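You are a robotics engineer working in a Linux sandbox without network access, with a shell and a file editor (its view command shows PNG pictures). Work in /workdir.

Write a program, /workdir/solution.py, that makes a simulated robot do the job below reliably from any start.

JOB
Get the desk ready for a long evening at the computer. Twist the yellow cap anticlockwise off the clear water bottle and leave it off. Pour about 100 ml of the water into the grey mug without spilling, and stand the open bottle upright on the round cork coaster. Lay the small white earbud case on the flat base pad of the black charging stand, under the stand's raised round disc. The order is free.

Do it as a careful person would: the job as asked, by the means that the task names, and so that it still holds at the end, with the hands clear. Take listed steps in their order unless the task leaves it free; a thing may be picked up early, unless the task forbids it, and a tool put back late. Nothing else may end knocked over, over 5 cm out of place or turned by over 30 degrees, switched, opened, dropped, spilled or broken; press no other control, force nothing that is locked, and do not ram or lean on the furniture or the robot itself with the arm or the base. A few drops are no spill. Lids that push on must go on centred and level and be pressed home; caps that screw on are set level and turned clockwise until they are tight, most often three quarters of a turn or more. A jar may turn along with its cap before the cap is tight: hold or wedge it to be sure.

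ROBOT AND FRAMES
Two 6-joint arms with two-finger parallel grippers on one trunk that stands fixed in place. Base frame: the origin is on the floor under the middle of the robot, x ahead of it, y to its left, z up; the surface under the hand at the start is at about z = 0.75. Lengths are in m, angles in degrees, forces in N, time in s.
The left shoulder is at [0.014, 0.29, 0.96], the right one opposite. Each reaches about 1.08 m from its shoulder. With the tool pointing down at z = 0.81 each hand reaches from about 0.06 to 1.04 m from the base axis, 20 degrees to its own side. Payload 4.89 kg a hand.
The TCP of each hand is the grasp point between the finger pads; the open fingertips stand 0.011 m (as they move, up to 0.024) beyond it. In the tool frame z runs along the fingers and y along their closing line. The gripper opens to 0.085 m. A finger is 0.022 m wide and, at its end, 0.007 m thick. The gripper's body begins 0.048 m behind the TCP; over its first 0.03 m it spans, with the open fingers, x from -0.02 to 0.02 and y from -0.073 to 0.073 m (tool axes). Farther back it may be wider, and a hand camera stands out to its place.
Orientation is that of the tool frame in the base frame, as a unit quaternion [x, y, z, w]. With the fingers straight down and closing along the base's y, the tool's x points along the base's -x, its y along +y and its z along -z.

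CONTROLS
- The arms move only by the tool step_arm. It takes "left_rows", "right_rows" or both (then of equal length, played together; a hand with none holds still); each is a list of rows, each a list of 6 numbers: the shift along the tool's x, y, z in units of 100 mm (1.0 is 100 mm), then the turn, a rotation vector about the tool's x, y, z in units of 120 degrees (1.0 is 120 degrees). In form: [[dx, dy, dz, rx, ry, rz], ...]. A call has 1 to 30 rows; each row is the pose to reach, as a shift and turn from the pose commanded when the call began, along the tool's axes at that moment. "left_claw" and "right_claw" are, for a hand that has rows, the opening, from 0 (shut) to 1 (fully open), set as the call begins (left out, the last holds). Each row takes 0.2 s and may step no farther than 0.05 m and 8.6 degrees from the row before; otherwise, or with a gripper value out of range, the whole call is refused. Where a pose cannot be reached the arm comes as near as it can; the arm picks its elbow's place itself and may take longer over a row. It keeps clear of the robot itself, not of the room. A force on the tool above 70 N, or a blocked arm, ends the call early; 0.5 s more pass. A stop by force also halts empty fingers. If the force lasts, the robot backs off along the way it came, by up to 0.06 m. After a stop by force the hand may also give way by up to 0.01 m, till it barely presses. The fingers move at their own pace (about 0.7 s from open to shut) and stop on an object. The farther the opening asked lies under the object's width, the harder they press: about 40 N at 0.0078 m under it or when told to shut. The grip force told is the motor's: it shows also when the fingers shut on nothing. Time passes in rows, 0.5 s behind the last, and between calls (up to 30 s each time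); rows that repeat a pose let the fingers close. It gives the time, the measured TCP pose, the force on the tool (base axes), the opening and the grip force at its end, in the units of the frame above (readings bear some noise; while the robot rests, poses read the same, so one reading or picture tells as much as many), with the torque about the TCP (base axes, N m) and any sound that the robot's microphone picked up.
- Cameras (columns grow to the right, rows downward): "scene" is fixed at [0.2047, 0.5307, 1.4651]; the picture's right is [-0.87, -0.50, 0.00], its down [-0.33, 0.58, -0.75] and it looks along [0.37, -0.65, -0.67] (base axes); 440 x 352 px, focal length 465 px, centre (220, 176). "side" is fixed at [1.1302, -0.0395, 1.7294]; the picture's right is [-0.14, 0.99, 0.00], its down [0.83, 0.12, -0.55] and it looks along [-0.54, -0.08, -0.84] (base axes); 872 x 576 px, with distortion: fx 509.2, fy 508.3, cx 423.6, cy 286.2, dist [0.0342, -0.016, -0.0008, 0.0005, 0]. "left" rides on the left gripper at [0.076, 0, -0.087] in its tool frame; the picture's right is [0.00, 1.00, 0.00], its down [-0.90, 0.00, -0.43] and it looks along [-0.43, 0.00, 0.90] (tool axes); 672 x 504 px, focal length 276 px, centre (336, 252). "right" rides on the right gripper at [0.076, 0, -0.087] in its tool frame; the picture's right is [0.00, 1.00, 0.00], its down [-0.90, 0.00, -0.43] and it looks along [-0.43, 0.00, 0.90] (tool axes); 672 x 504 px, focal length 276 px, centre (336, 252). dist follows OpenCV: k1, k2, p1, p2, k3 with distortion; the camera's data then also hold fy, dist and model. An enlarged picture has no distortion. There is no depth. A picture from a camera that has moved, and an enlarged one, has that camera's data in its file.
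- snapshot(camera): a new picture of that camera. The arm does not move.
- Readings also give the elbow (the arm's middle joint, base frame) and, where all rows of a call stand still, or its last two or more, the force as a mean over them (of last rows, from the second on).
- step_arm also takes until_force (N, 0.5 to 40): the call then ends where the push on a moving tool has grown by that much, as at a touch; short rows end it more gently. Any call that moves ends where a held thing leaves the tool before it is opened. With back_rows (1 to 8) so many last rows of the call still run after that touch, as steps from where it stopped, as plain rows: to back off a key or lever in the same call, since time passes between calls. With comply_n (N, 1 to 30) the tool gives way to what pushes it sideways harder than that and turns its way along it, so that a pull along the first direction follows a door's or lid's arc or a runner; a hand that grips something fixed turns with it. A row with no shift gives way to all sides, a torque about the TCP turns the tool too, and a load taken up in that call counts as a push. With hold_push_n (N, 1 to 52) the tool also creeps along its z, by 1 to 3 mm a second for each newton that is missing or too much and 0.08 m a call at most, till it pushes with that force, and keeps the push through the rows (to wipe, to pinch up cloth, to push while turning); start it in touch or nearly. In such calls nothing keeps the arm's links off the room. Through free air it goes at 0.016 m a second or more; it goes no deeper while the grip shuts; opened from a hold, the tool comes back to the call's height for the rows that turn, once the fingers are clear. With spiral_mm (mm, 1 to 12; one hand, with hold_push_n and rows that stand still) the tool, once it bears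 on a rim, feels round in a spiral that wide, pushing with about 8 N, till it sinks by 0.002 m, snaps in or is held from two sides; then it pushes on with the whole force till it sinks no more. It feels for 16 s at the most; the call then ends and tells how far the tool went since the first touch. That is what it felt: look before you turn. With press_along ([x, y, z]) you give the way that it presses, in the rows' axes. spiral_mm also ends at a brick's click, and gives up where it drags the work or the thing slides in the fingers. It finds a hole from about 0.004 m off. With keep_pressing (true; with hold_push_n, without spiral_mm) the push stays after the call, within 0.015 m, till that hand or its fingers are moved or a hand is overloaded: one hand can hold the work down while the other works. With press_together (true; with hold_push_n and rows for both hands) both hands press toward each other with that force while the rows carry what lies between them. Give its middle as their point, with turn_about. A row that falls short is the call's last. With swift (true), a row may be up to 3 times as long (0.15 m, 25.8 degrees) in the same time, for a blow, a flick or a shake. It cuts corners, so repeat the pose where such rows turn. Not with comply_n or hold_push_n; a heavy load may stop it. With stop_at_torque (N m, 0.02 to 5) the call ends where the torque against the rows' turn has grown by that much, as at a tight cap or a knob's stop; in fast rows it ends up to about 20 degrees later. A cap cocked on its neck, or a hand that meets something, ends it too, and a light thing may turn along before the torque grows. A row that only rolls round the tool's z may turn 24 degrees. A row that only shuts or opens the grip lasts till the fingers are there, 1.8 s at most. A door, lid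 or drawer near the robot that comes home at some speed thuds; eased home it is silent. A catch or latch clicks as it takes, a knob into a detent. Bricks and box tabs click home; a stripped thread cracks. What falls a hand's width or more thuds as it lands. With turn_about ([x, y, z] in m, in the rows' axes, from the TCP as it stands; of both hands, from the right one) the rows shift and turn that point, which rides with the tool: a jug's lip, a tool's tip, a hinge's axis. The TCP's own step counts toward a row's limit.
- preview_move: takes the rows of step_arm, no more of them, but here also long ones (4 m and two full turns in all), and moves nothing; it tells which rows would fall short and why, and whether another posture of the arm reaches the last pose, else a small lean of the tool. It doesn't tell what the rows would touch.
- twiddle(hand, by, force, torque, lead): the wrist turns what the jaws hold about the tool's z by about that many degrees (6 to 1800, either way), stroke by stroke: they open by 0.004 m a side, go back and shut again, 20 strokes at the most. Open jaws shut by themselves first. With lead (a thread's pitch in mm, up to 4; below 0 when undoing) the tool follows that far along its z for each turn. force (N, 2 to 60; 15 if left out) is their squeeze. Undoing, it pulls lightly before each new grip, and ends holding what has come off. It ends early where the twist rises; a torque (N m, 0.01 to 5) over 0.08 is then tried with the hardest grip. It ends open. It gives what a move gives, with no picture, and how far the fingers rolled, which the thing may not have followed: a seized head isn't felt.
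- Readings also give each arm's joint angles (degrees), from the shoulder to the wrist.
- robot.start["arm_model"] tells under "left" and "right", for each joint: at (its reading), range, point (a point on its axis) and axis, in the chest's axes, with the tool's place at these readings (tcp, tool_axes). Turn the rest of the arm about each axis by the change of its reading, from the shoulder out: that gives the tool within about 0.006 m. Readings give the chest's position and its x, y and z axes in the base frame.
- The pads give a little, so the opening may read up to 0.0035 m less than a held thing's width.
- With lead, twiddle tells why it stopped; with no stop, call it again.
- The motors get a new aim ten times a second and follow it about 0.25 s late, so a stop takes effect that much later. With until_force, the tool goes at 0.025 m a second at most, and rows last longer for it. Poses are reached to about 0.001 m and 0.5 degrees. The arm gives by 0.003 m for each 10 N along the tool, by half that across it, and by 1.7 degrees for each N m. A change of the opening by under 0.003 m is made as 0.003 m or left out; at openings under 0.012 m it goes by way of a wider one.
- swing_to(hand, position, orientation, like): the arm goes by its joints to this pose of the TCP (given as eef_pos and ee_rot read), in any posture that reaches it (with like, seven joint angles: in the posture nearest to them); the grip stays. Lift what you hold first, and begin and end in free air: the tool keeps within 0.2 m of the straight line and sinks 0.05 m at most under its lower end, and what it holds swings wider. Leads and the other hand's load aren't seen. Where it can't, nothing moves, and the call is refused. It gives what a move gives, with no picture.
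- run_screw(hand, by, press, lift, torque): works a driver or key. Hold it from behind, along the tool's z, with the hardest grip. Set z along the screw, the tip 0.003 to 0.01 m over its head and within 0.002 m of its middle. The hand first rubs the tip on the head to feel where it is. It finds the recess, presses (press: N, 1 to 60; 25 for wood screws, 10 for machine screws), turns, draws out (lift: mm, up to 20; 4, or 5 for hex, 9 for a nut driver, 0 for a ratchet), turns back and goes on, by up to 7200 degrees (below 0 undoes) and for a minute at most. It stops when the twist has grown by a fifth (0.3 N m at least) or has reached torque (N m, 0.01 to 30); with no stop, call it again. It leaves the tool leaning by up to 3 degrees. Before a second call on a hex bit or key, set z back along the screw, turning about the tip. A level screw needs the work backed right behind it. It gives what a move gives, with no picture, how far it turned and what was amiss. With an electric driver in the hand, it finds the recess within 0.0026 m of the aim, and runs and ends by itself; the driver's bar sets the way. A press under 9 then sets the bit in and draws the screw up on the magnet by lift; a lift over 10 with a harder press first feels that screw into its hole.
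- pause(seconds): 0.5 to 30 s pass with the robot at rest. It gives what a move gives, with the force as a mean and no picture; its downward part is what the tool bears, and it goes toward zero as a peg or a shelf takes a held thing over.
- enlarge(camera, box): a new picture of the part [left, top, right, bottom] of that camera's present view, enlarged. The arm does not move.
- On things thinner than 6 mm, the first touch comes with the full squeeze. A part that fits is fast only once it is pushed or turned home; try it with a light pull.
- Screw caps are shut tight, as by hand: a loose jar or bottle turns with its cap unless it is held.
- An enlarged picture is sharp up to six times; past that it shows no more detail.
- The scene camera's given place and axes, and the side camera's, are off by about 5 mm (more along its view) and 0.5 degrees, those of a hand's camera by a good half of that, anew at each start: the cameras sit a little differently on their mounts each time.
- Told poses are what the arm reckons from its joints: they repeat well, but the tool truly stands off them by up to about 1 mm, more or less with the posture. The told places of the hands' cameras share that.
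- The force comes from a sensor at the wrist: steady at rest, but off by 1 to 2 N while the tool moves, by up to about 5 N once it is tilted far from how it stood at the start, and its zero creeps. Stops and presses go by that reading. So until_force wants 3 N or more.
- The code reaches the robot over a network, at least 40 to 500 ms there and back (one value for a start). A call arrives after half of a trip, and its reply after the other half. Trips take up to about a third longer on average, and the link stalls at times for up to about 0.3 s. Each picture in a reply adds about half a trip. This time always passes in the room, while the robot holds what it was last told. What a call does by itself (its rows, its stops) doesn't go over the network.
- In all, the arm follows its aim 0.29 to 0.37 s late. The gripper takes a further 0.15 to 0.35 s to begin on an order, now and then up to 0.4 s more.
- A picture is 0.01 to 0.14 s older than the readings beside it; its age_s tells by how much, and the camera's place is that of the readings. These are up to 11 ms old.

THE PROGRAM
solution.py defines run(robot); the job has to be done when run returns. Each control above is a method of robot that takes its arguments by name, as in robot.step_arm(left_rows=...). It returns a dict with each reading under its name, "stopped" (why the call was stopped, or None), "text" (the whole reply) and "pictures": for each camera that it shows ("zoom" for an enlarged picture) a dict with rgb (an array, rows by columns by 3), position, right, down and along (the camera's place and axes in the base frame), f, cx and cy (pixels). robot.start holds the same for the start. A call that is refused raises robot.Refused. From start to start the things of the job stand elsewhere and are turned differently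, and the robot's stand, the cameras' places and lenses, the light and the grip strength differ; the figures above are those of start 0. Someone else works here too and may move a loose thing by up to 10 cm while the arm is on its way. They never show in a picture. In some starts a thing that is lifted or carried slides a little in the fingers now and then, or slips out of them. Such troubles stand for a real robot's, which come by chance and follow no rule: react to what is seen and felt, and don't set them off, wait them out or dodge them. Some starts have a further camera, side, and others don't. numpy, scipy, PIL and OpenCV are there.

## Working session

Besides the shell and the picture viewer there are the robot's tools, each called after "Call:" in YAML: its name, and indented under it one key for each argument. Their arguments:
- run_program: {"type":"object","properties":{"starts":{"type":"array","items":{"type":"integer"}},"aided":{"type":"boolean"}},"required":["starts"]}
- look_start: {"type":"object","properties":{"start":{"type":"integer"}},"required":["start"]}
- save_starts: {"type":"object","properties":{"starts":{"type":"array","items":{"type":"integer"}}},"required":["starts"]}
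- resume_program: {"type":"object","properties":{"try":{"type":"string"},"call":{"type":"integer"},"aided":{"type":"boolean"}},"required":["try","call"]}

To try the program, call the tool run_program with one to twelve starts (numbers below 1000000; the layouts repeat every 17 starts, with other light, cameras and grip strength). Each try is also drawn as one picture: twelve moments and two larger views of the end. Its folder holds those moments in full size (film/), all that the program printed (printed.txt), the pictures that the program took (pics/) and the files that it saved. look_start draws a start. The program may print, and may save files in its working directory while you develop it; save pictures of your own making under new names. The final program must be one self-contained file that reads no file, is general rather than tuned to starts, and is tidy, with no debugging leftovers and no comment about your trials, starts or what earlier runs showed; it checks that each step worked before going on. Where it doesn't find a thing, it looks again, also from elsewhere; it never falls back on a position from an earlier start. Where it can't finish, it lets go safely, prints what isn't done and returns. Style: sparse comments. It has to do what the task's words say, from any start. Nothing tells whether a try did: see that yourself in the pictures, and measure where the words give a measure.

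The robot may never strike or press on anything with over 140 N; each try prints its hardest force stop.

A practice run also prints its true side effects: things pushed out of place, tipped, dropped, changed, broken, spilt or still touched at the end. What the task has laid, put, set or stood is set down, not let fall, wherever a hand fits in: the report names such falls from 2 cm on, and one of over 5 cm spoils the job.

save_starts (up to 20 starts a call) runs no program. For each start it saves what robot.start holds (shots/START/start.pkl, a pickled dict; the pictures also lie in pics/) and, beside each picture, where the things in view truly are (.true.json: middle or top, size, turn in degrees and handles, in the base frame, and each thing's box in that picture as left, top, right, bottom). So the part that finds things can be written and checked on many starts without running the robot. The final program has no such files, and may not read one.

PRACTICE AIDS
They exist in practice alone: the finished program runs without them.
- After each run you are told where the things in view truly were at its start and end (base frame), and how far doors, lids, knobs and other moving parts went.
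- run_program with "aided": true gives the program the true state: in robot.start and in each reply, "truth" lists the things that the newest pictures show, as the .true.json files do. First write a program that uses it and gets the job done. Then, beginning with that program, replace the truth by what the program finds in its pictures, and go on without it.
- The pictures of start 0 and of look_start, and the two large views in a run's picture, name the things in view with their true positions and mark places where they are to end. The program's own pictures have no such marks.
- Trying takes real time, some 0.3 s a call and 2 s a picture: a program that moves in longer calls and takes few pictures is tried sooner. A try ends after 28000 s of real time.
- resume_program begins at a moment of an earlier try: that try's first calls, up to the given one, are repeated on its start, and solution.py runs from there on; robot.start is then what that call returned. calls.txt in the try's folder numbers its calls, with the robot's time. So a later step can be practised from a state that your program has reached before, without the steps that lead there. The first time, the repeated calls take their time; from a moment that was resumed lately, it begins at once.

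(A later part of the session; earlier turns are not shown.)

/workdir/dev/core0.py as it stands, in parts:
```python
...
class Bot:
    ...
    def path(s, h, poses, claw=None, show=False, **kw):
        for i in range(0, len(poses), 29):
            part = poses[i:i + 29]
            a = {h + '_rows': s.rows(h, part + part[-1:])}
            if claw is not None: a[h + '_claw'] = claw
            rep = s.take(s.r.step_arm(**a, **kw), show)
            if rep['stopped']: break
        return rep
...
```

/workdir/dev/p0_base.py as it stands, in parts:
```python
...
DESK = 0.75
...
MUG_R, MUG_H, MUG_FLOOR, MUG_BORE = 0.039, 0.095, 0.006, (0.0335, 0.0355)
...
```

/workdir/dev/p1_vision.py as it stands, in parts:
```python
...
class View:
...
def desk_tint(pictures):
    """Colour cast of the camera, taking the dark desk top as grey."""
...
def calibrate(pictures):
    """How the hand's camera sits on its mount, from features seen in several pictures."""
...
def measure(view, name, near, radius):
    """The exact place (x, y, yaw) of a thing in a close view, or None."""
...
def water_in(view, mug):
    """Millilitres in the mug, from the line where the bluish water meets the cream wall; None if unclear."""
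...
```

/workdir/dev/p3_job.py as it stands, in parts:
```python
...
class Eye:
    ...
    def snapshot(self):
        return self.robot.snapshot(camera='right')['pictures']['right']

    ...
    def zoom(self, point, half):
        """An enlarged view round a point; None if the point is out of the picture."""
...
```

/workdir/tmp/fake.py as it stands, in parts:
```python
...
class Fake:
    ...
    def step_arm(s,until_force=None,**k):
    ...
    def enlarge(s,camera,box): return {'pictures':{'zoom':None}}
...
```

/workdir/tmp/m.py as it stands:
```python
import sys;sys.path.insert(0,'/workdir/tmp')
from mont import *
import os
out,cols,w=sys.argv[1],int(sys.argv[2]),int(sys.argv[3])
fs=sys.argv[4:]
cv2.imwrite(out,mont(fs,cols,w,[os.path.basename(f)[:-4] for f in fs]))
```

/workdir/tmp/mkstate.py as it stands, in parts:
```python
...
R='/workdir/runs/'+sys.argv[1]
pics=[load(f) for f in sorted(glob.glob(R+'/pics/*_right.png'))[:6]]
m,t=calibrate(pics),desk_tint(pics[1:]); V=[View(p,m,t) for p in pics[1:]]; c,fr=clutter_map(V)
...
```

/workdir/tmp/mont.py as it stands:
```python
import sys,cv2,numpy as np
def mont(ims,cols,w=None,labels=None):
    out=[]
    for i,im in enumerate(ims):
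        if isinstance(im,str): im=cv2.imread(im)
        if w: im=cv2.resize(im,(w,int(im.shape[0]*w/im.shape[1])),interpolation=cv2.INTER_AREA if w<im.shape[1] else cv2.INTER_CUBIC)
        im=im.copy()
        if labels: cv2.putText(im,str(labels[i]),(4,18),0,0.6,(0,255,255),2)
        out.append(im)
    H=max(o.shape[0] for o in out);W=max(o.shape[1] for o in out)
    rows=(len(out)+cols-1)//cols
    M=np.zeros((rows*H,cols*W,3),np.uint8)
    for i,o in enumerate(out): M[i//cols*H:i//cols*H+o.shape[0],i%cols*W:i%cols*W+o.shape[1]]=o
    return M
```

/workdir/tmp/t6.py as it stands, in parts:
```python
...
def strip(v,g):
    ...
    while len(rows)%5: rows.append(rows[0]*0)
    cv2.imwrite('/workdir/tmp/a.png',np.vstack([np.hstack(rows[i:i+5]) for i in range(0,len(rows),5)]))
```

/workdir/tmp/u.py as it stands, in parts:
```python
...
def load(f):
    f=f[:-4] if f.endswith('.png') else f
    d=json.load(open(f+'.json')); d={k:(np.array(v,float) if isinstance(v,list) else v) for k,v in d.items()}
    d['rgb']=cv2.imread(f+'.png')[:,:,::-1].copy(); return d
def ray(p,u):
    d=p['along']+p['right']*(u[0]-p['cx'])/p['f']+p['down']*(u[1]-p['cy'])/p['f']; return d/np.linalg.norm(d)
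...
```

```bash
cd /workdir && ls runs/048_start126/pics | grep -c zoom.png; ls runs/048_start126; cat tmp/u.py | head -20; cat > tmp/t33.py <<'E'
import sys,warnings; sys.path.insert(0,'/workdir/tmp'); warnings.simplefilter('ignore')
from t6 import *
R='/workdir/runs/048_start126'
for f in sorted(glob.glob(R+'/pics/*zoom.png')):
    p=load(f); b=View(dict(p,rgb=p['rgb'][:1,:1])); h,w=p['rgb'].shape[:2]
    d=b.ray(np.array([w/2,h/2])); near=b.eye+d*(DESK+MUG_H-b.eye[2])/d[2]
    print(f[-12:],w,h,near.round(3).tolist(),round(np.degrees(np.arccos(-d[2]/np.linalg.norm(d)))))
E
python3 tmp/t33.py
```

```text
35
calls.txt
film
film.png
pics
printed.txt
solution.py
import sys; sys.path.insert(0,'/workdir/dev'); sys.path.insert(0,'/workdir/tmp')
from mont import mont
import json,cv2,numpy as np,glob,pickle,os,math
def load(f):
    f=f[:-4] if f.endswith('.png') else f
    d=json.load(open(f+'.json')); d={k:(np.array(v,float) if isinstance(v,list) else v) for k,v in d.items()}
    d['rgb']=cv2.imread(f+'.png')[:,:,::-1].copy(); return d
def ray(p,u):
    d=p['along']+p['right']*(u[0]-p['cx'])/p['f']+p['down']*(u[1]-p['cy'])/p['f']; return d/np.linalg.norm(d)
def tri(obs):
    A=np.zeros((3,3));b=np.zeros(3)
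    for p,u in obs:
        d=ray(p,u);M=np.eye(3)-np.outer(d,d);A+=M;b+=M@p['position']
    return np.linalg.solve(A,b)
def pj(pic,P):
    d=np.asarray(P,float)-pic['position'];z=d@pic['along']
    return np.stack([pic['cx']+pic['f']*(d@pic['right'])/z,pic['cy']+pic['f']*(d@pic['down'])/z],-1)
def plane(p,o,a,b,n,res):
    g=(np.arange(n)-n/2)*res
    P=np.asarray(o)+g[None,:,None]*np.asarray(a)+g[:,None,None]*np.asarray(b)
018_zoom.png 672 504 [0.938, -0.068, 0.845] 42
020_zoom.png 672 504 [0.565, 0.226, 0.845] 25
023_zoom.png 672 504 [0.515, 0.017, 0.845] 10
025_zoom.png 672 504 [0.495, 0.17, 0.845] 8
035_zoom.png 672 504 [0.512, 0.206, 0.845] 19
038_zoom.png 672 504 [0.512, 0.206, 0.845] 19
040_zoom.png 672 504 [0.512, 0.206, 0.845] 19
045_zoom.png 672 504 [0.496, 0.186, 0.845] 8
065_zoom.png 672 504 [0.496, 0.186, 0.845] 8
067_zoom.png 672 504 [0.516, 0.018, 0.845] 10
074_zoom.png 672 504 [0.516, 0.018, 0.845] 28
076_zoom.png 672 504 [0.516, 0.018, 0.845] 28
077_zoom.png 672 504 [0.555, 0.084, 0.845] 40
081_zoom.png 672 504 [0.516, 0.018, 0.845] 28
082_zoom.png 672 504 [0.547, 0.067, 0.845] 37
086_zoom.png 672 504 [0.516, 0.018, 0.845] 28
087_zoom.png 672 504 [0.544, 0.063, 0.845] 36
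090_zoom.png 672 504 [0.516, 0.018, 0.845] 28
091_zoom.png 672 504 [0.544, 0.063, 0.845] 36
095_zoom.png 672 504 [0.516, 0.018, 0.845] 28
096_zoom.png 672 504 [0.543, 0.062, 0.845] 36
099_zoom.png 672 504 [0.516, 0.018, 0.845] 28
102_zoom.png 672 504 [0.516, 0.018, 0.845] 28
107_zoom.png 672 504 [0.551, 0.21, 0.845] 35
118_zoom.png 672 504 [0.645, 0.329, 0.845] 35
120_zoom.png 672 504 [0.55, 0.21, 0.845] 35
122_zoom.png 672 504 [0.516, 0.018, 0.845] 10
124_zoom.png 672 504 [0.919, -0.035, 0.845] 42
126_zoom.png 672 504 [0.515, -0.105, 0.845] 8
130_zoom.png 672 504 [0.51, -0.166, 0.845] 45
132_zoom.png 672 504 [0.493, -0.253, 0.845] 66
137_zoom.png 672 504 [0.774, -0.056, 0.845] 76
149_zoom.png 672 504 [0.919, -0.035, 0.845] 42
151_zoom.png 672 504 [0.641, 0.328, 0.845] 34
153_zoom.png 672 504 [0.577, 0.197, 0.845] 35
```

View /workdir/runs/048_start136/film.png

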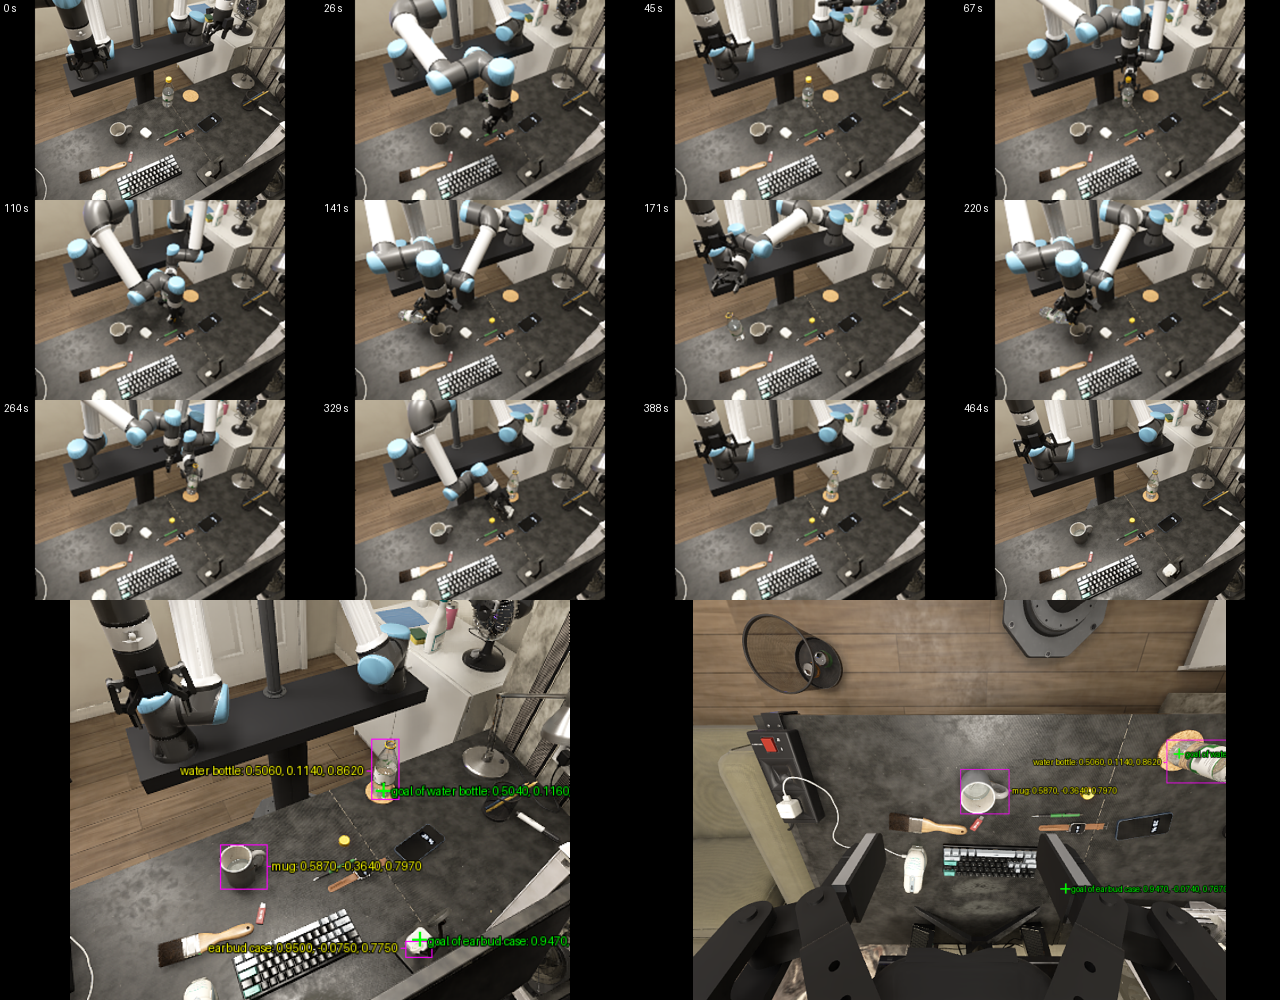

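```bash
cd /workdir && cat > tmp/t31.py <<'E'
import sys,warnings; sys.path.insert(0,'/workdir/tmp'); warnings.simplefilter('ignore')
from t6 import *
def last(R):
    pics=[load(f) for f in sorted(glob.glob(R+'/pics/*_right.png'))[:6]]
    m,t=calibrate(pics),desk_tint(pics[1:])
    for f in sorted(glob.glob(R+'/pics/*zoom.png'))[::-1]:
        p=load(f); b=View(dict(p,rgb=p['rgb'][:1,:1]),m); h,w=p['rgb'].shape[:2]
        d=b.ray(np.array([w/2,h/2])); near=b.eye+d*(DESK+MUG_H-b.eye[2])/d[2]
        if not 24<np.degrees(np.arccos(-d[2]/np.linalg.norm(d)))<32: continue
        v=View(p,m,t); g=measure(v,'mug',near,0.06)
        if g is not None and water_in(v,g): return strip(v,g)
rows=[]; Rs=sorted(glob.glob(f'/workdir/runs/{sys.argv[1]}_start*'))
for R in Rs:
    s=last(R)
    if s is None: print('none',R); continue
    cv2.putText(s,R.split('start')[1],(280,385),0,0.8,(0,120,0),2)
    rows.append(cv2.resize(s[:500],(300,416)))
while len(rows)%6: rows.append(rows[0]*0)
cv2.imwrite('/workdir/tmp/a.png',np.vstack([np.hstack(rows[i:i+6]) for i in range(0,len(rows),6)]))
cv2.imwrite('/workdir/tmp/b.png',mont([sorted(glob.glob(R+'/film/*.png'))[-1] for R in Rs],4,440,[R.split('start')[1] for R in Rs]))
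E
python3 tmp/t31.py 048; ls runs/048_start126/film
```

```text
00_0s.png
01_20s.png
02_32s.png
03_50s.png
04_62s.png
05_106s.png
06_118s.png
07_142s.png
08_163s.png
09_192s.png
10_220s.png
11_264s.png
```

View /workdir/tmp/a.png

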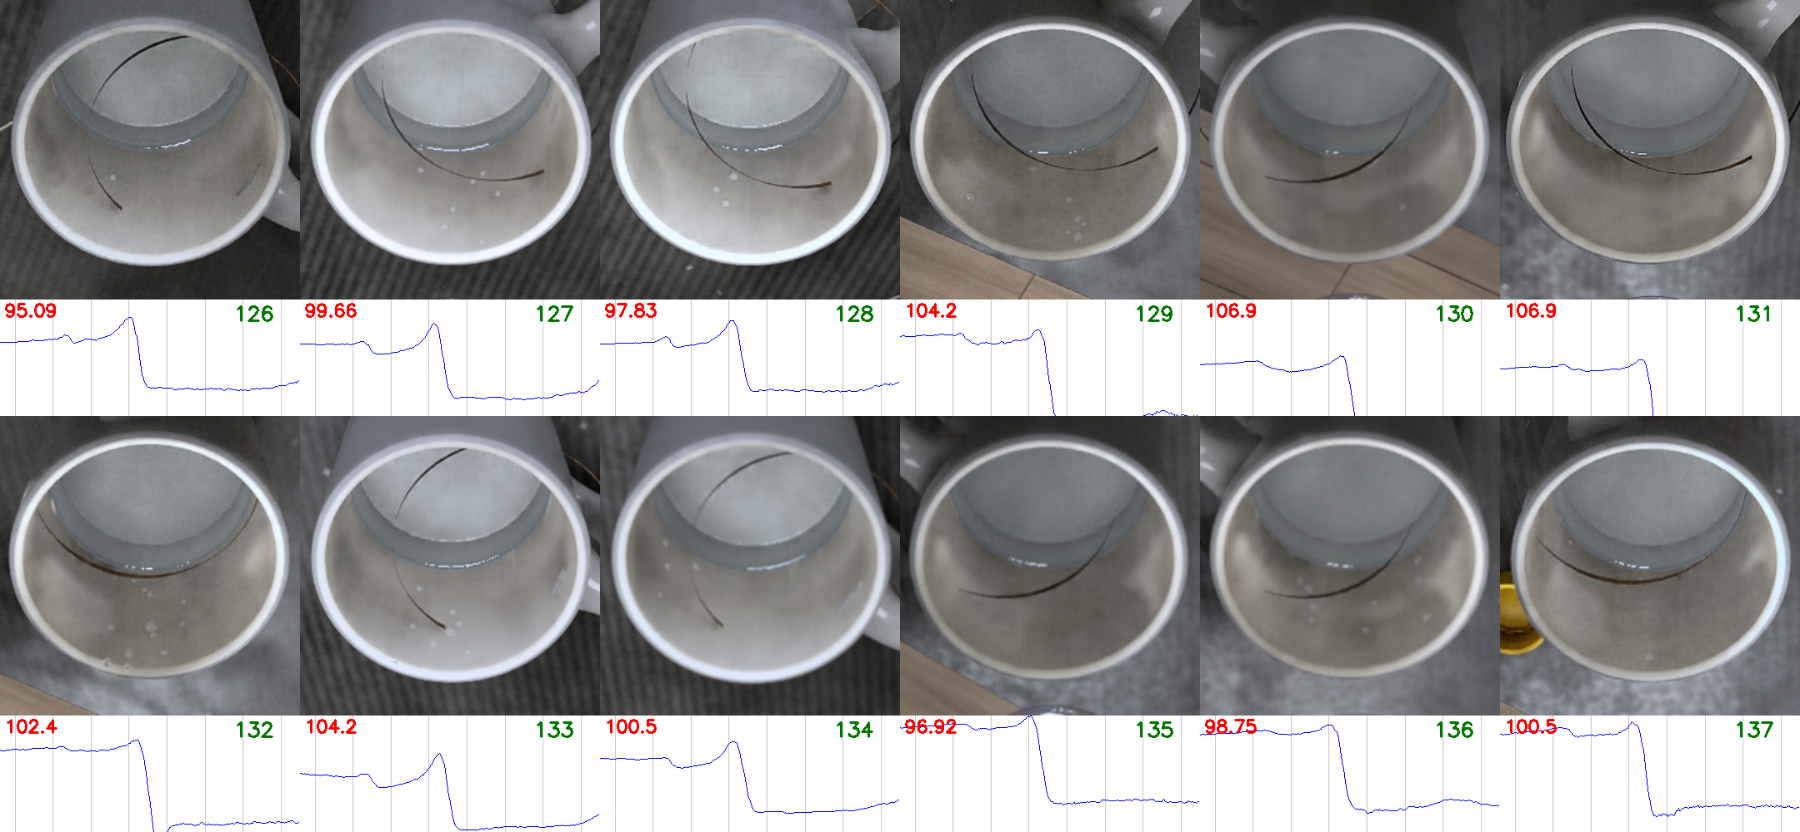

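View /workdir/tmp/b.png

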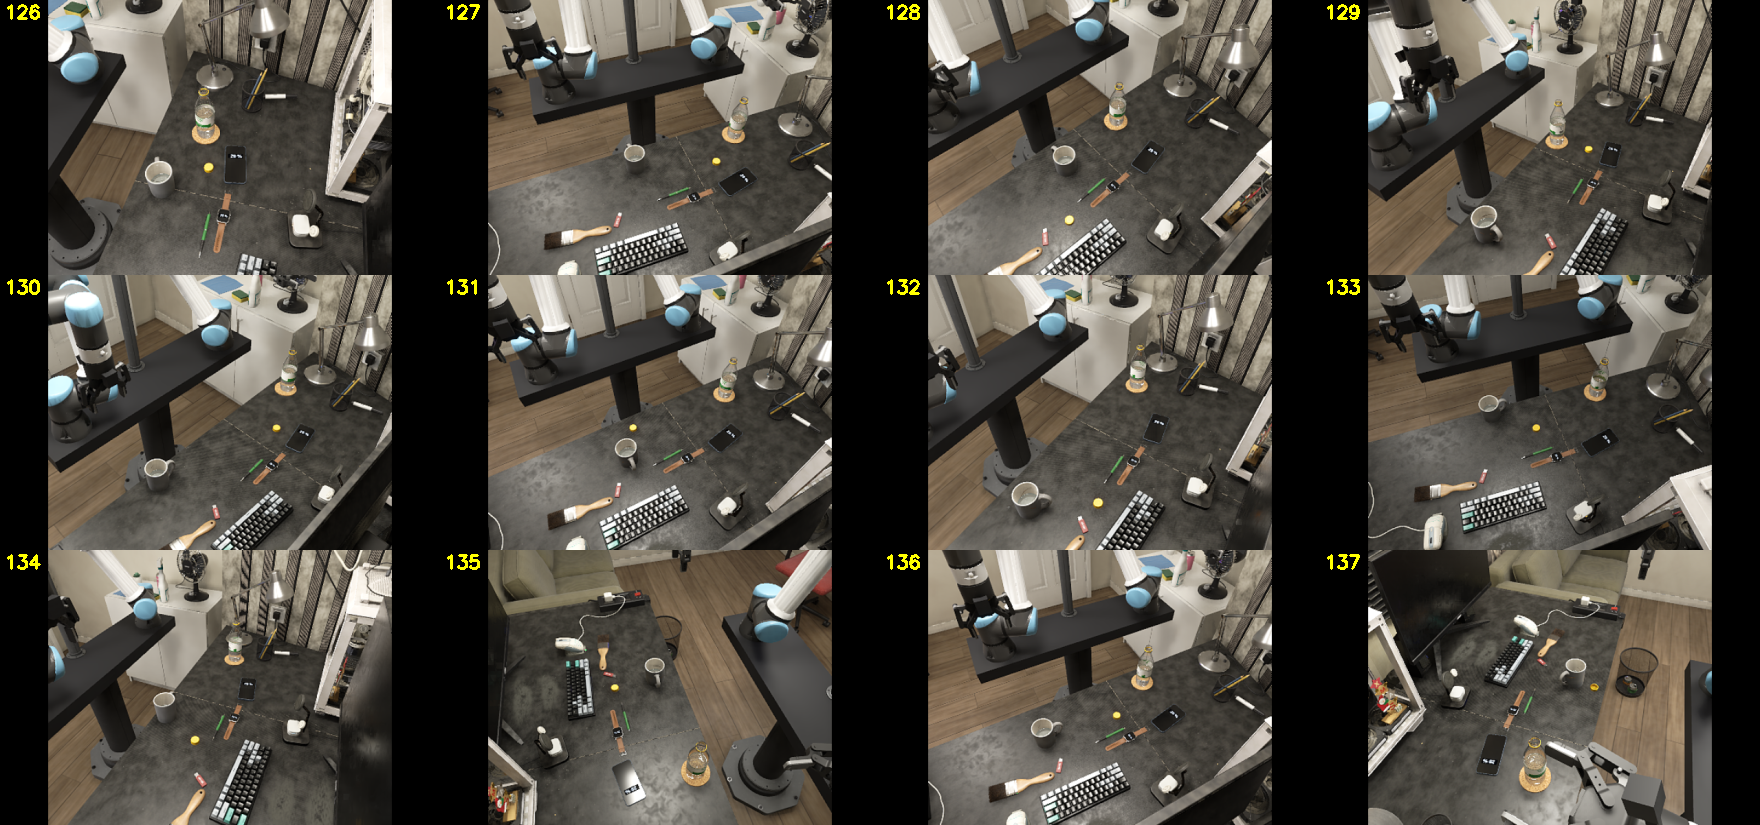

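View /workdir/runs/048_start137/film.png

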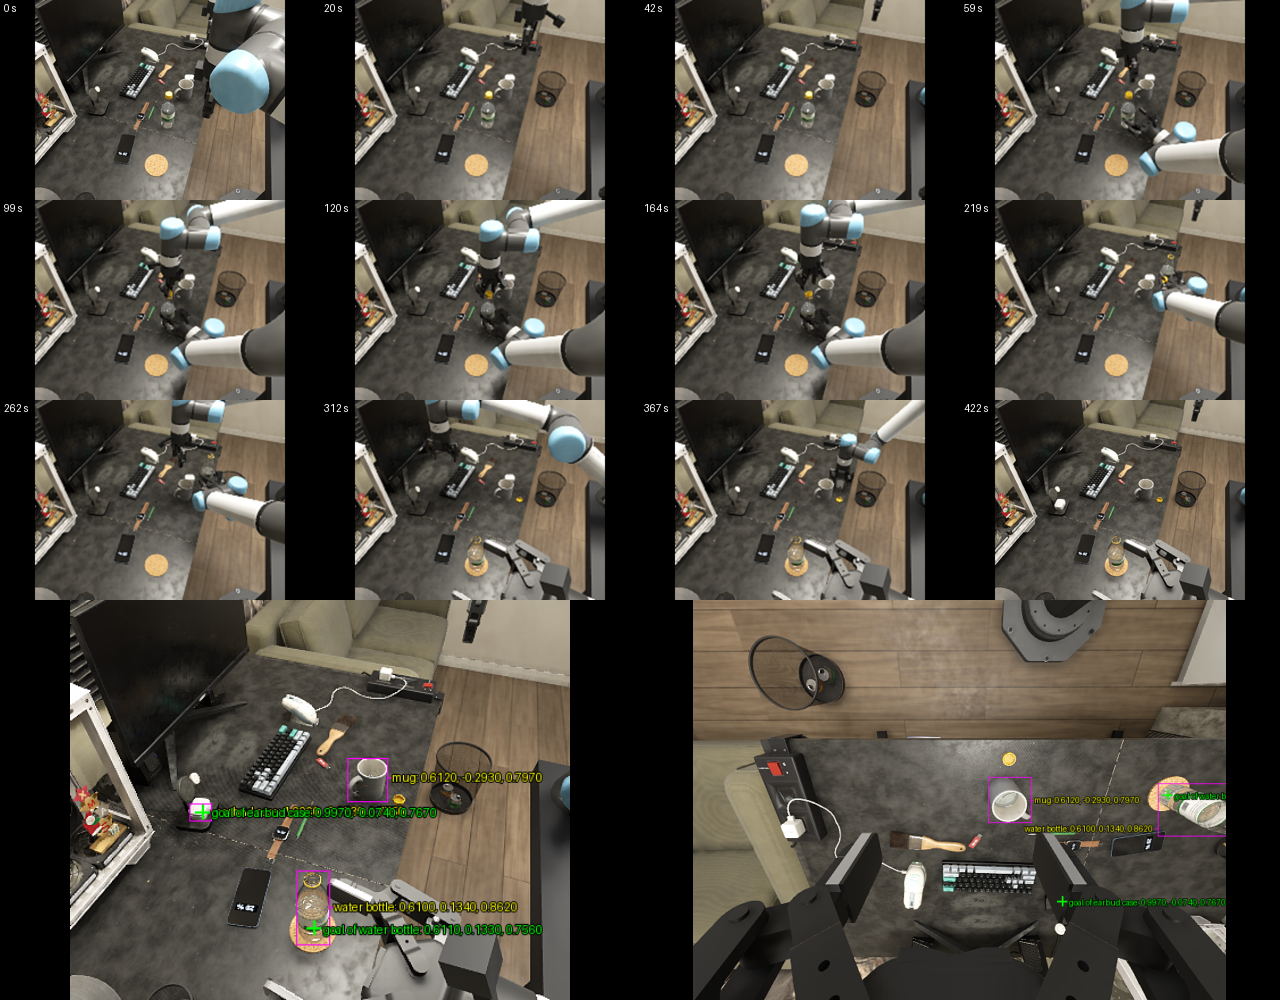

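```bash
cd /workdir && sed -n 34,110p runs/048_start137/calls.txt | tr '\n' ';'; echo; cat runs/048_start137/printed.txt; for r in runs/048_*; do echo $r $(grep -c twiddle $r/calls.txt) $(grep -c snapshot $r/calls.txt) $(grep -c pause $r/calls.txt); done
```

```text
34 66.7 s step_arm;35 66.8 s enlarge;36 68.3 s step_arm;37 71.1 s step_arm;38 74.1 s step_arm;39 98.8 s twiddle;40 99.8 s step_arm;41 101.8 s step_arm;42 104.6 s pause;43 107.5 s step_arm;44 112.5 s step_arm;45 112.6 s enlarge;46 114.1 s step_arm;47 116.9 s step_arm;48 119.9 s step_arm;49 145.8 s twiddle;50 146.8 s step_arm;51 148.8 s step_arm;52 151.5 s pause;53 154.5 s step_arm;54 159.5 s step_arm;55 159.7 s enlarge;56 161.4 s step_arm;57 164.2 s step_arm;58 167.1 s step_arm;59 192.2 s twiddle;60 193.2 s step_arm;61 195.2 s step_arm;62 197.9 s pause;63 200.8 s step_arm;64 205.8 s step_arm;65 205.9 s enlarge;66 208.2 s step_arm;67 208.3 s enlarge;68 210.6 s step_arm;69 212.6 s step_arm;70 218.9 s step_arm;71 224.1 s step_arm;72 224.2 s enlarge;73 228.7 s step_arm;74 228.8 s enlarge;75 229.1 s enlarge;76 231.2 s step_arm;77 234.9 s pause;78 235.0 s enlarge;79 235.3 s enlarge;80 236.8 s step_arm;81 240.4 s pause;82 240.6 s enlarge;83 240.8 s enlarge;84 242.4 s step_arm;85 246.0 s pause;86 246.2 s enlarge;87 246.4 s enlarge;88 247.9 s step_arm;89 251.6 s pause;90 251.7 s enlarge;91 252.0 s enlarge;92 253.3 s step_arm;93 257.0 s pause;94 257.1 s enlarge;95 261.6 s step_arm;96 261.8 s enlarge;97 267.1 s step_arm;98 273.9 s step_arm;99 277.1 s step_arm;100 277.3 s enlarge;101 280.6 s step_arm;102 286.3 s step_arm;103 287.5 s step_arm;104 289.1 s step_arm;105 291.1 s step_arm;106 293.6 s step_arm;107 296.8 s step_arm;108 300.9 s step_arm;109 301.0 s enlarge;110 303.2 s step_arm;
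The mug holds about 101 ml.
runs/048_start126 1 5 6
runs/048_start127 1 5 6
runs/048_start128 1 5 6
runs/048_start129 1 11 7
runs/048_start130 1 5 6
runs/048_start131 1 5 6
runs/048_start132 1 5 7
runs/048_start133 1 5 8
runs/048_start134 1 5 7
runs/048_start135 1 5 7
runs/048_start136 1 5 9
runs/048_start137 3 11 9
```

```bash
cd /workdir && ls runs/048_start137/pics | grep png | sed -n 10,24p | tr '\n' ' '; python3 tmp/m.py tmp/a.png 4 420 $(ls runs/048_start137/pics/*zoom.png | sed -n 8,11p) runs/048_start137/film/0[4-7]*.png
cat > solution.py <<'E'
import numpy as np
def show(tag, r):
    T = r.get('truth') or []
    T = T['things'] if isinstance(T, dict) else T
    print(tag, r['stopped'], r['right_eef_pos'], r['right_width'], r['right_grip_force'], r['right_contact_force'], r['right_moment'], r['left_eef_pos'], r['left_width'])
    print('   ', [(t['name'], t.get('centre'), t.get('tilt'), t.get('foot_top_z')) for t in T if t['name'] in ('lid', 'water bottle')])
def run(robot):
    print(robot.start['text'][-700:])
    show('start', robot.start)
    show('snap', robot.snapshot(camera='left'))
    robot.enlarge(camera='right', box=[236, 260, 436, 410])
    show('grip', robot.step_arm(right_rows=[[0]*6], right_claw=0))
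    robot.enlarge(camera='right', box=[236, 260, 436, 410])
    r = robot.step_arm(right_rows=[[0,0,-0.05*min(k,5),0,0,0] for k in range(1,7)], until_force=10)
    show('lift', r); print(r['text'][-500:])
    robot.enlarge(camera='right', box=[236, 260, 436, 410])
    show('snap', robot.snapshot(camera='left'))
E
```

```text
018_zoom.png 020_zoom.png 023_zoom.png 025_zoom.png 035_zoom.png 038_zoom.png 040_zoom.png 045_zoom.png 059_zoom.png 072_zoom.png 085_zoom.png 087_zoom.png 093_zoom.png 095_zoom.png 096_zoom.png 
```

Call:
resume_program:
  try: "048_start137"
  call: 39
  aided: true

```text
start 137: the program crashed; ended at 99 s after 1 calls; force stops 0; side effects: water is still touched; water/cap is still touched; picture: runs/049_start137/film.png
truly, at the start (base frame, m): water bottle middle [0.634, -0.092, 0.856], turned -153.0 degrees; mug middle [0.612, -0.293, 0.797], turned 54.0 degrees; coaster top [0.611, 0.133, 0.756], turned -152.0 degrees; earbud case middle [0.608, -0.451, 0.758], turned 18.0 degrees; charging stand base pad top [0.997, -0.074, 0.767], turned -79.0 degrees; lid middle [0.634, -0.092, 0.96], turned -153.0 degrees; earbud case lid middle [0.608, -0.451, 0.771], turned to -0.0 degrees (shut 0.0, open 105.0); red usb stick middle [0.765, -0.376, 0.754], turned 45.0 degrees; paint brush middle [0.767, -0.515, 0.758], turned -99.0 degrees; coaster middle [0.611, 0.133, 0.753], turned -152.0 degrees
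truly, at the end (base frame, m): water bottle middle [0.634, -0.093, 0.856], turned -153.0 degrees; mug middle [0.612, -0.293, 0.797], turned 54.0 degrees; coaster top [0.611, 0.133, 0.756], turned -152.0 degrees; earbud case middle [0.608, -0.451, 0.758], turned 18.0 degrees; charging stand base pad top [0.997, -0.074, 0.767], turned -79.0 degrees; lid middle [0.635, -0.092, 0.968], turned -133.0 degrees; pen middle [0.733, -0.15, 0.755], turned -88.0 degrees; smart watch middle [0.775, -0.085, 0.755], turned 2.0 degrees; buckle watch strap middle [0.773, -0.032, 0.752], turned to 0.9 degrees (shut -20.0, open 75.0); long watch strap middle [0.777, -0.15, 0.752], turned to 0.8 degrees (shut -20.0, open 75.0); coaster middle [0.611, 0.133, 0.753], turned -152.0 degrees; blue phone middle [0.772, 0.105, 0.754], turned 11.0 degrees; control key middle [0.859, -0.198, 0.776], slid to -0.0 (shut 0.0, open 0.004); system key middle [0.858, -0.222, 0.776], slid to -0.0 (shut 0.0, open 0.004); shift key middle [0.877, -0.208, 0.776], slid to -0.0 (shut 0.0, open 0.004); alt key middle [0.857, -0.245, 0.776], slid to -0.0 (shut 0.0, open 0.004)
truly, parts that move: earbud case lid turns from 0 (shut) to 105 (open) degrees: -0 at the start, -0 to -0 on the way, -0 at the end; system key slides from 0 (shut) to 4 (open) mm: -0 at the start, -0 to -0 on the way, -0 at the end; alt key slides from 0 (shut) to 4 (open) mm: -0 at the start, -0 to -0 on the way, -0 at the end; control key slides from 0 (shut) to 4 (open) mm: -0 at the start, -0 to -0 on the way, -0 at the end; letter z key slides from 0 (shut) to 4 (open) mm: -0 at the start, -0 to -0 on the way, -0 at the end; shift key slides from 0 (shut) to 4 (open) mm: -0 at the start, -0 to -0 on the way, -0 at the end; letter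 x key slides from 0 (shut) to 4 (open) mm: -0 at the start, -0 to -0 on the way, -0 at the end; letter c key slides from 0 (shut) to 4 (open) mm: -0 at the start, -0 to -0 on the way, -0 at the end
t_contact_force: [1.6, 0.7, -4.0]
left_moment: [-0.08, -0.47, -0.32]
left_width: 0.0596
left_grip_force: 45.0
left_joint angles: [32.4, 44.3, 0.0, 101.5, 55.9, -92.0, 0.3]
left_elbow: [0.307, 0.255, 1.264]
right_eef_pos: [0.6352, -0.0919, 0.9874]
right_ee_rot: [0.996, -0.091, -0.002, 0.002]
right_contact_force: [0.2, 0.2, -0.3]
right_moment: [-0.03, 0.03, -0.01]
right_width: 0.0313
right_grip_force: 45.9
right_joint angles: [18.1, 24.4, 0.0, 83.0, 107.1, 90.1, -151.4]
right_elbow: [0.2249, -0.359, 1.3469]
chest position: [0.0001, 0.0, 0.9599]
chest axes: [[1.0, 0.0, 0.0], [0.0, 1.0, 0.0], [0.0, 0.0, 1.0]]
fingers rolled: -380.0
strokes: 3
stopped: it has come off its thread and is still held
start it has come off its thread and is still held [0.6352, -0.0919, 0.9874] 0.0313 45.9 [0.2, 0.2, -0.3] [-0.03, 0.03, -0.01] [0.6343, -0.0923, 0.8402] 0.0596
    [('water bottle', [0.634, -0.093, 0.856], 0, [0.75, 0.963]), ('lid', [0.635, -0.092, 0.968], 0, [0.962, 0.975])]
Traceback (most recent call last):
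  File "solution.py", line 10, in run
    show('snap', robot.snapshot(camera='left'))
    ~~~~^^^^^^^^^^^^^^^^^^^^^^^^^^^^^^^^^^^^^^^
  File "solution.py", line 5, in show
    print(tag, r['stopped'], r['right_eef_pos'], r['right_width'], r['right_grip_force'], r['right_contact_force'], r['right_moment'], r['left_eef_pos'], r['left_width'])
                             ~^^^^^^^^^^^^^^^^^
KeyError: 'right_eef_pos'
```

View /workdir/tmp/a.png

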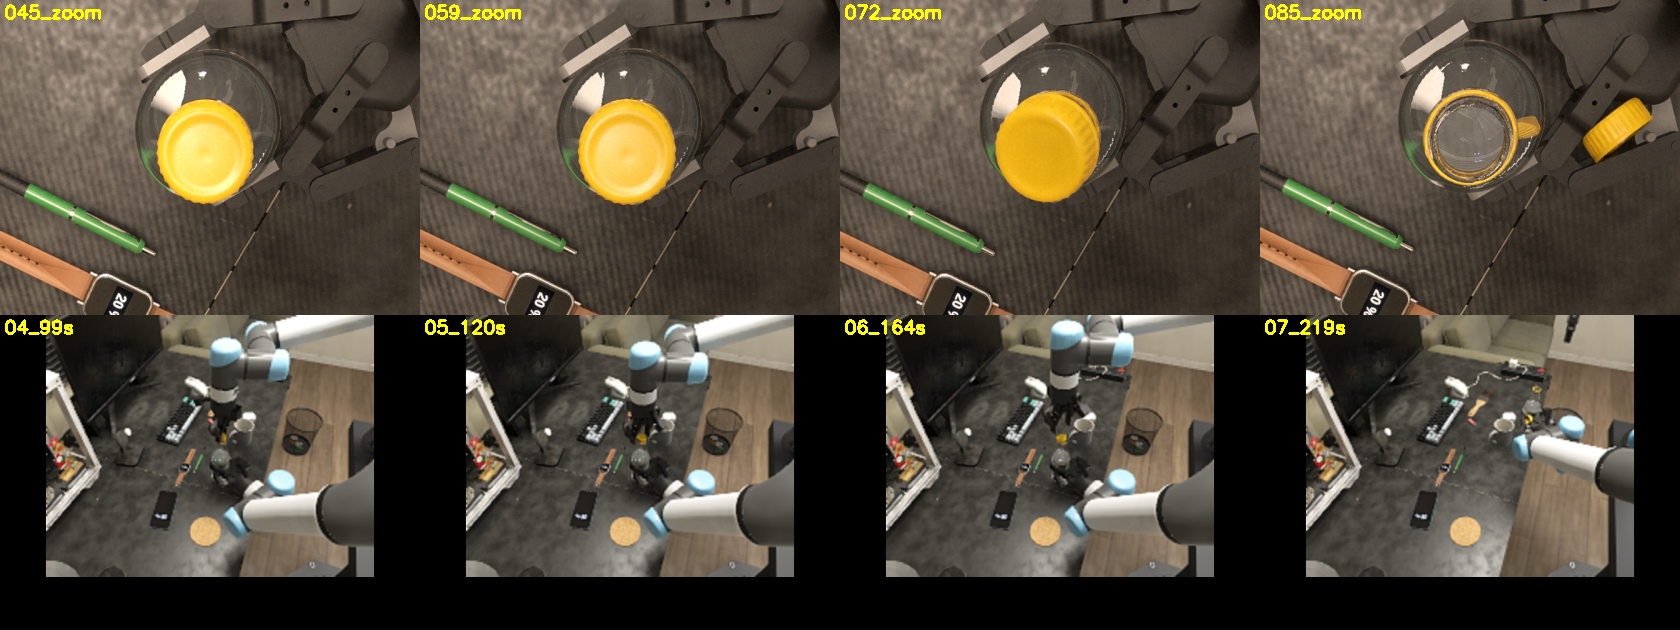

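```bash
cd /workdir && cat > solution.py <<'E'
import numpy as np
def show(tag, r):
    T = r.get('truth') or []
    T = T['things'] if isinstance(T, dict) else T
    print(tag, *[r.get(k) for k in ('stopped','right_eef_pos','right_width','right_grip_force','right_contact_force')])
    print('   ', [(t['name'], t.get('centre'), t.get('tilt'), t.get('foot_top_z')) for t in T if t['name'] in ('lid',)])
def run(robot):
    show('start', robot.start)
    robot.enlarge(camera='right', box=[236, 260, 436, 410])
    show('grip', robot.step_arm(right_rows=[[0]*6], right_claw=0))
    robot.enlarge(camera='right', box=[236, 260, 436, 410])
    r = robot.step_arm(right_rows=[[0,0,-0.05*min(k,5),0,0,0] for k in range(1,7)], until_force=10)
    show('lift', r); print(r['text'][-300:])
    robot.enlarge(camera='right', box=[236, 260, 436, 410])
    show('snap', robot.snapshot(camera='left'))
E
cp solution.py tmp/probe1.py
```

```text
(no output)
```

Call:
resume_program:
  try: "048_start137"
  call: 39
  aided: true

```text
start 137: the program ran to its end; ended at 103 s after 6 calls; force stops 0; side effects: water is still touched; water/cap is still touched; picture: runs/050_start137/film.png
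truly, at the start (base frame, m): water bottle middle [0.634, -0.092, 0.856], turned -153.0 degrees; mug middle [0.612, -0.293, 0.797], turned 54.0 degrees; coaster top [0.611, 0.133, 0.756], turned -152.0 degrees; earbud case middle [0.608, -0.451, 0.758], turned 18.0 degrees; charging stand base pad top [0.997, -0.074, 0.767], turned -79.0 degrees; lid middle [0.634, -0.092, 0.96], turned -153.0 degrees; earbud case lid middle [0.608, -0.451, 0.771], turned to -0.0 degrees (shut 0.0, open 105.0); red usb stick middle [0.765, -0.376, 0.754], turned 45.0 degrees; paint brush middle [0.767, -0.515, 0.758], turned -99.0 degrees; coaster middle [0.611, 0.133, 0.753], turned -152.0 degrees
truly, at the end (base frame, m): water bottle middle [0.634, -0.093, 0.856], turned -153.0 degrees; mug middle [0.612, -0.293, 0.797], turned 54.0 degrees; coaster top [0.611, 0.133, 0.756], turned -152.0 degrees; earbud case middle [0.608, -0.451, 0.758], turned 18.0 degrees; charging stand base pad top [0.997, -0.074, 0.767], turned -79.0 degrees; lid middle [0.634, -0.092, 0.993], turned -133.0 degrees; pen middle [0.733, -0.15, 0.755], turned -88.0 degrees; smart watch middle [0.775, -0.085, 0.755], turned 2.0 degrees; buckle watch strap middle [0.773, -0.032, 0.752], turned to 0.9 degrees (shut -20.0, open 75.0); long watch strap middle [0.777, -0.15, 0.752], turned to 0.8 degrees (shut -20.0, open 75.0); coaster middle [0.611, 0.133, 0.753], turned -152.0 degrees; blue phone middle [0.772, 0.105, 0.754], turned 11.0 degrees; control key middle [0.859, -0.198, 0.776], slid to -0.0 (shut 0.0, open 0.004); system key middle [0.858, -0.222, 0.776], slid to -0.0 (shut 0.0, open 0.004); shift key middle [0.877, -0.208, 0.776], slid to -0.0 (shut 0.0, open 0.004); alt key middle [0.857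, -0.245, 0.776], slid to -0.0 (shut 0.0, open 0.004)
truly, parts that move: earbud case lid turns from 0 (shut) to 105 (open) degrees: -0 at the start, -0 to -0 on the way, -0 at the end; buckle watch strap turns from -20 (shut) to 75 (open) degrees: 0.9 at the start, 0.9 to 0.9 on the way, 0.9 at the end; long watch strap turns from -20 (shut) to 75 (open) degrees: 0.8 at the start, 0.8 to 0.8 on the way, 0.8 at the end; control key slides from 0 (shut) to 4 (open) mm: -0 at the start, -0 to -0 on the way, -0 at the end; system key slides from 0 (shut) to 4 (open) mm: -0 at the start, -0 to -0 on the way, -0 at the end; shift key slides from 0 (shut) to 4 (open) mm: -0 at the start, -0 to -0 on the way, -0 at the end; alt key slides from 0 (shut) to 4 (open) mm: -0 at the start, -0 to -0 on the way, -0 at the end
start it has come off its thread and is still held [0.6352, -0.0919, 0.9874] 0.0313 45.9 [0.2, 0.2, -0.3]
    [('lid', [0.635, -0.092, 0.968], 0, [0.962, 0.975])]
grip None [0.6352, -0.0919, 0.9873] 0.0313 45.7 [0.3, -0.1, -0.4]
    [('lid', [0.635, -0.092, 0.968], 0, [0.962, 0.975])]
lift None [0.6348, -0.0921, 1.0124] 0.0313 46.1 [0.3, -0.3, -0.9]
    [('lid', [0.634, -0.092, 0.993], 0, [0.986, 1.0])]
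: 0.0313
right_grip_force: 46.1
right_joint angles: [18.1, 23.5, 0.0, 80.6, 103.8, 90.1, -151.4]
right_elbow: [0.219, -0.3609, 1.3502]
right joints allow a turn about the tool's z of: [320.0, -20.0]
chest position: [0.0001, 0.0, 0.9599]
chest axes: [[1.0, 0.0, 0.0], [0.0, 1.0, 0.0], [0.0, 0.0, 1.0]]
snap None None None None None
    [('lid', [0.634, -0.092, 0.993], 0, [0.986, 1.0])]
```

```bash
cd /workdir && cat > solution.py <<'E'
def run(robot):
    r = robot.start
    print(*[r.get(k) for k in ('stopped','right_eef_pos','right_width','right_grip_force','right_contact_force')])
    print(r['text'][-300:])
    T = robot.snapshot(camera='left').get('truth') or []
    T = T['things'] if isinstance(T, dict) else T
    print([(t['name'], t.get('centre'), t.get('tilt'), t.get('foot_top_z')) for t in T if t['name'] in ('lid',)])
    robot.enlarge(camera='right', box=[236, 260, 436, 410])
E
cp solution.py tmp/probe2.py
```

```text
(no output)
```

Call:
resume_program:
  try: "048_start137"
  call: 41
  aided: true

```text
start 137: the program ran to its end; ended at 102 s after 2 calls; force stops 0; side effects: water is still touched; water/cap is still touched; picture: runs/051_start137/film.png
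truly, at the start (base frame, m): water bottle middle [0.634, -0.092, 0.856], turned -153.0 degrees; mug middle [0.612, -0.293, 0.797], turned 54.0 degrees; coaster top [0.611, 0.133, 0.756], turned -152.0 degrees; earbud case middle [0.608, -0.451, 0.758], turned 18.0 degrees; charging stand base pad top [0.997, -0.074, 0.767], turned -79.0 degrees; lid middle [0.634, -0.092, 0.96], turned -153.0 degrees; earbud case lid middle [0.608, -0.451, 0.771], turned to -0.0 degrees (shut 0.0, open 105.0); red usb stick middle [0.765, -0.376, 0.754], turned 45.0 degrees; paint brush middle [0.767, -0.515, 0.758], turned -99.0 degrees; coaster middle [0.611, 0.133, 0.753], turned -152.0 degrees
truly, at the end (base frame, m): water bottle middle [0.634, -0.093, 0.856], turned -153.0 degrees; mug middle [0.612, -0.293, 0.797], turned 54.0 degrees; coaster top [0.611, 0.133, 0.756], turned -152.0 degrees; earbud case middle [0.608, -0.451, 0.758], turned 18.0 degrees; charging stand base pad top [0.997, -0.074, 0.767], turned -79.0 degrees; lid middle [0.634, -0.092, 0.993], turned -133.0 degrees; pen middle [0.733, -0.15, 0.755], turned -88.0 degrees; smart watch middle [0.775, -0.085, 0.755], turned 2.0 degrees; buckle watch strap middle [0.773, -0.032, 0.752], turned to 0.9 degrees (shut -20.0, open 75.0); long watch strap middle [0.777, -0.15, 0.752], turned to 0.8 degrees (shut -20.0, open 75.0); coaster middle [0.611, 0.133, 0.753], turned -152.0 degrees; blue phone middle [0.772, 0.105, 0.754], turned 11.0 degrees; control key middle [0.859, -0.198, 0.776], slid to -0.0 (shut 0.0, open 0.004); system key middle [0.858, -0.222, 0.776], slid to -0.0 (shut 0.0, open 0.004); shift key middle [0.877, -0.208, 0.776], slid to -0.0 (shut 0.0, open 0.004); alt key middle [0.857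, -0.245, 0.776], slid to -0.0 (shut 0.0, open 0.004)
truly, parts that move: earbud case lid turns from 0 (shut) to 105 (open) degrees: -0 at the start, -0 to -0 on the way, -0 at the end; buckle watch strap turns from -20 (shut) to 75 (open) degrees: 0.9 at the start, 0.9 to 0.9 on the way, 0.9 at the end; long watch strap turns from -20 (shut) to 75 (open) degrees: 0.8 at the start, 0.8 to 0.8 on the way, 0.8 at the end; control key slides from 0 (shut) to 4 (open) mm: -0 at the start, -0 to -0 on the way, -0 at the end; system key slides from 0 (shut) to 4 (open) mm: -0 at the start, -0 to -0 on the way, -0 at the end; shift key slides from 0 (shut) to 4 (open) mm: -0 at the start, -0 to -0 on the way, -0 at the end; alt key slides from 0 (shut) to 4 (open) mm: -0 at the start, -0 to -0 on the way, -0 at the end
None [0.6349, -0.092, 1.0126] 0.0313 45.9 [0.1, 0.0, -0.5]
: 0.0313
right_grip_force: 45.9
right_joint angles: [18.1, 23.4, 0.0, 80.6, 103.7, 90.1, -151.4]
right_elbow: [0.2189, -0.361, 1.3499]
right joints allow a turn about the tool's z of: [320.0, -20.0]
chest position: [0.0001, 0.0, 0.9599]
chest axes: [[1.0, 0.0, 0.0], [0.0, 1.0, 0.0], [0.0, 0.0, 1.0]]
[('lid', [0.634, -0.092, 0.993], 0, [0.987, 1.0])]
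```

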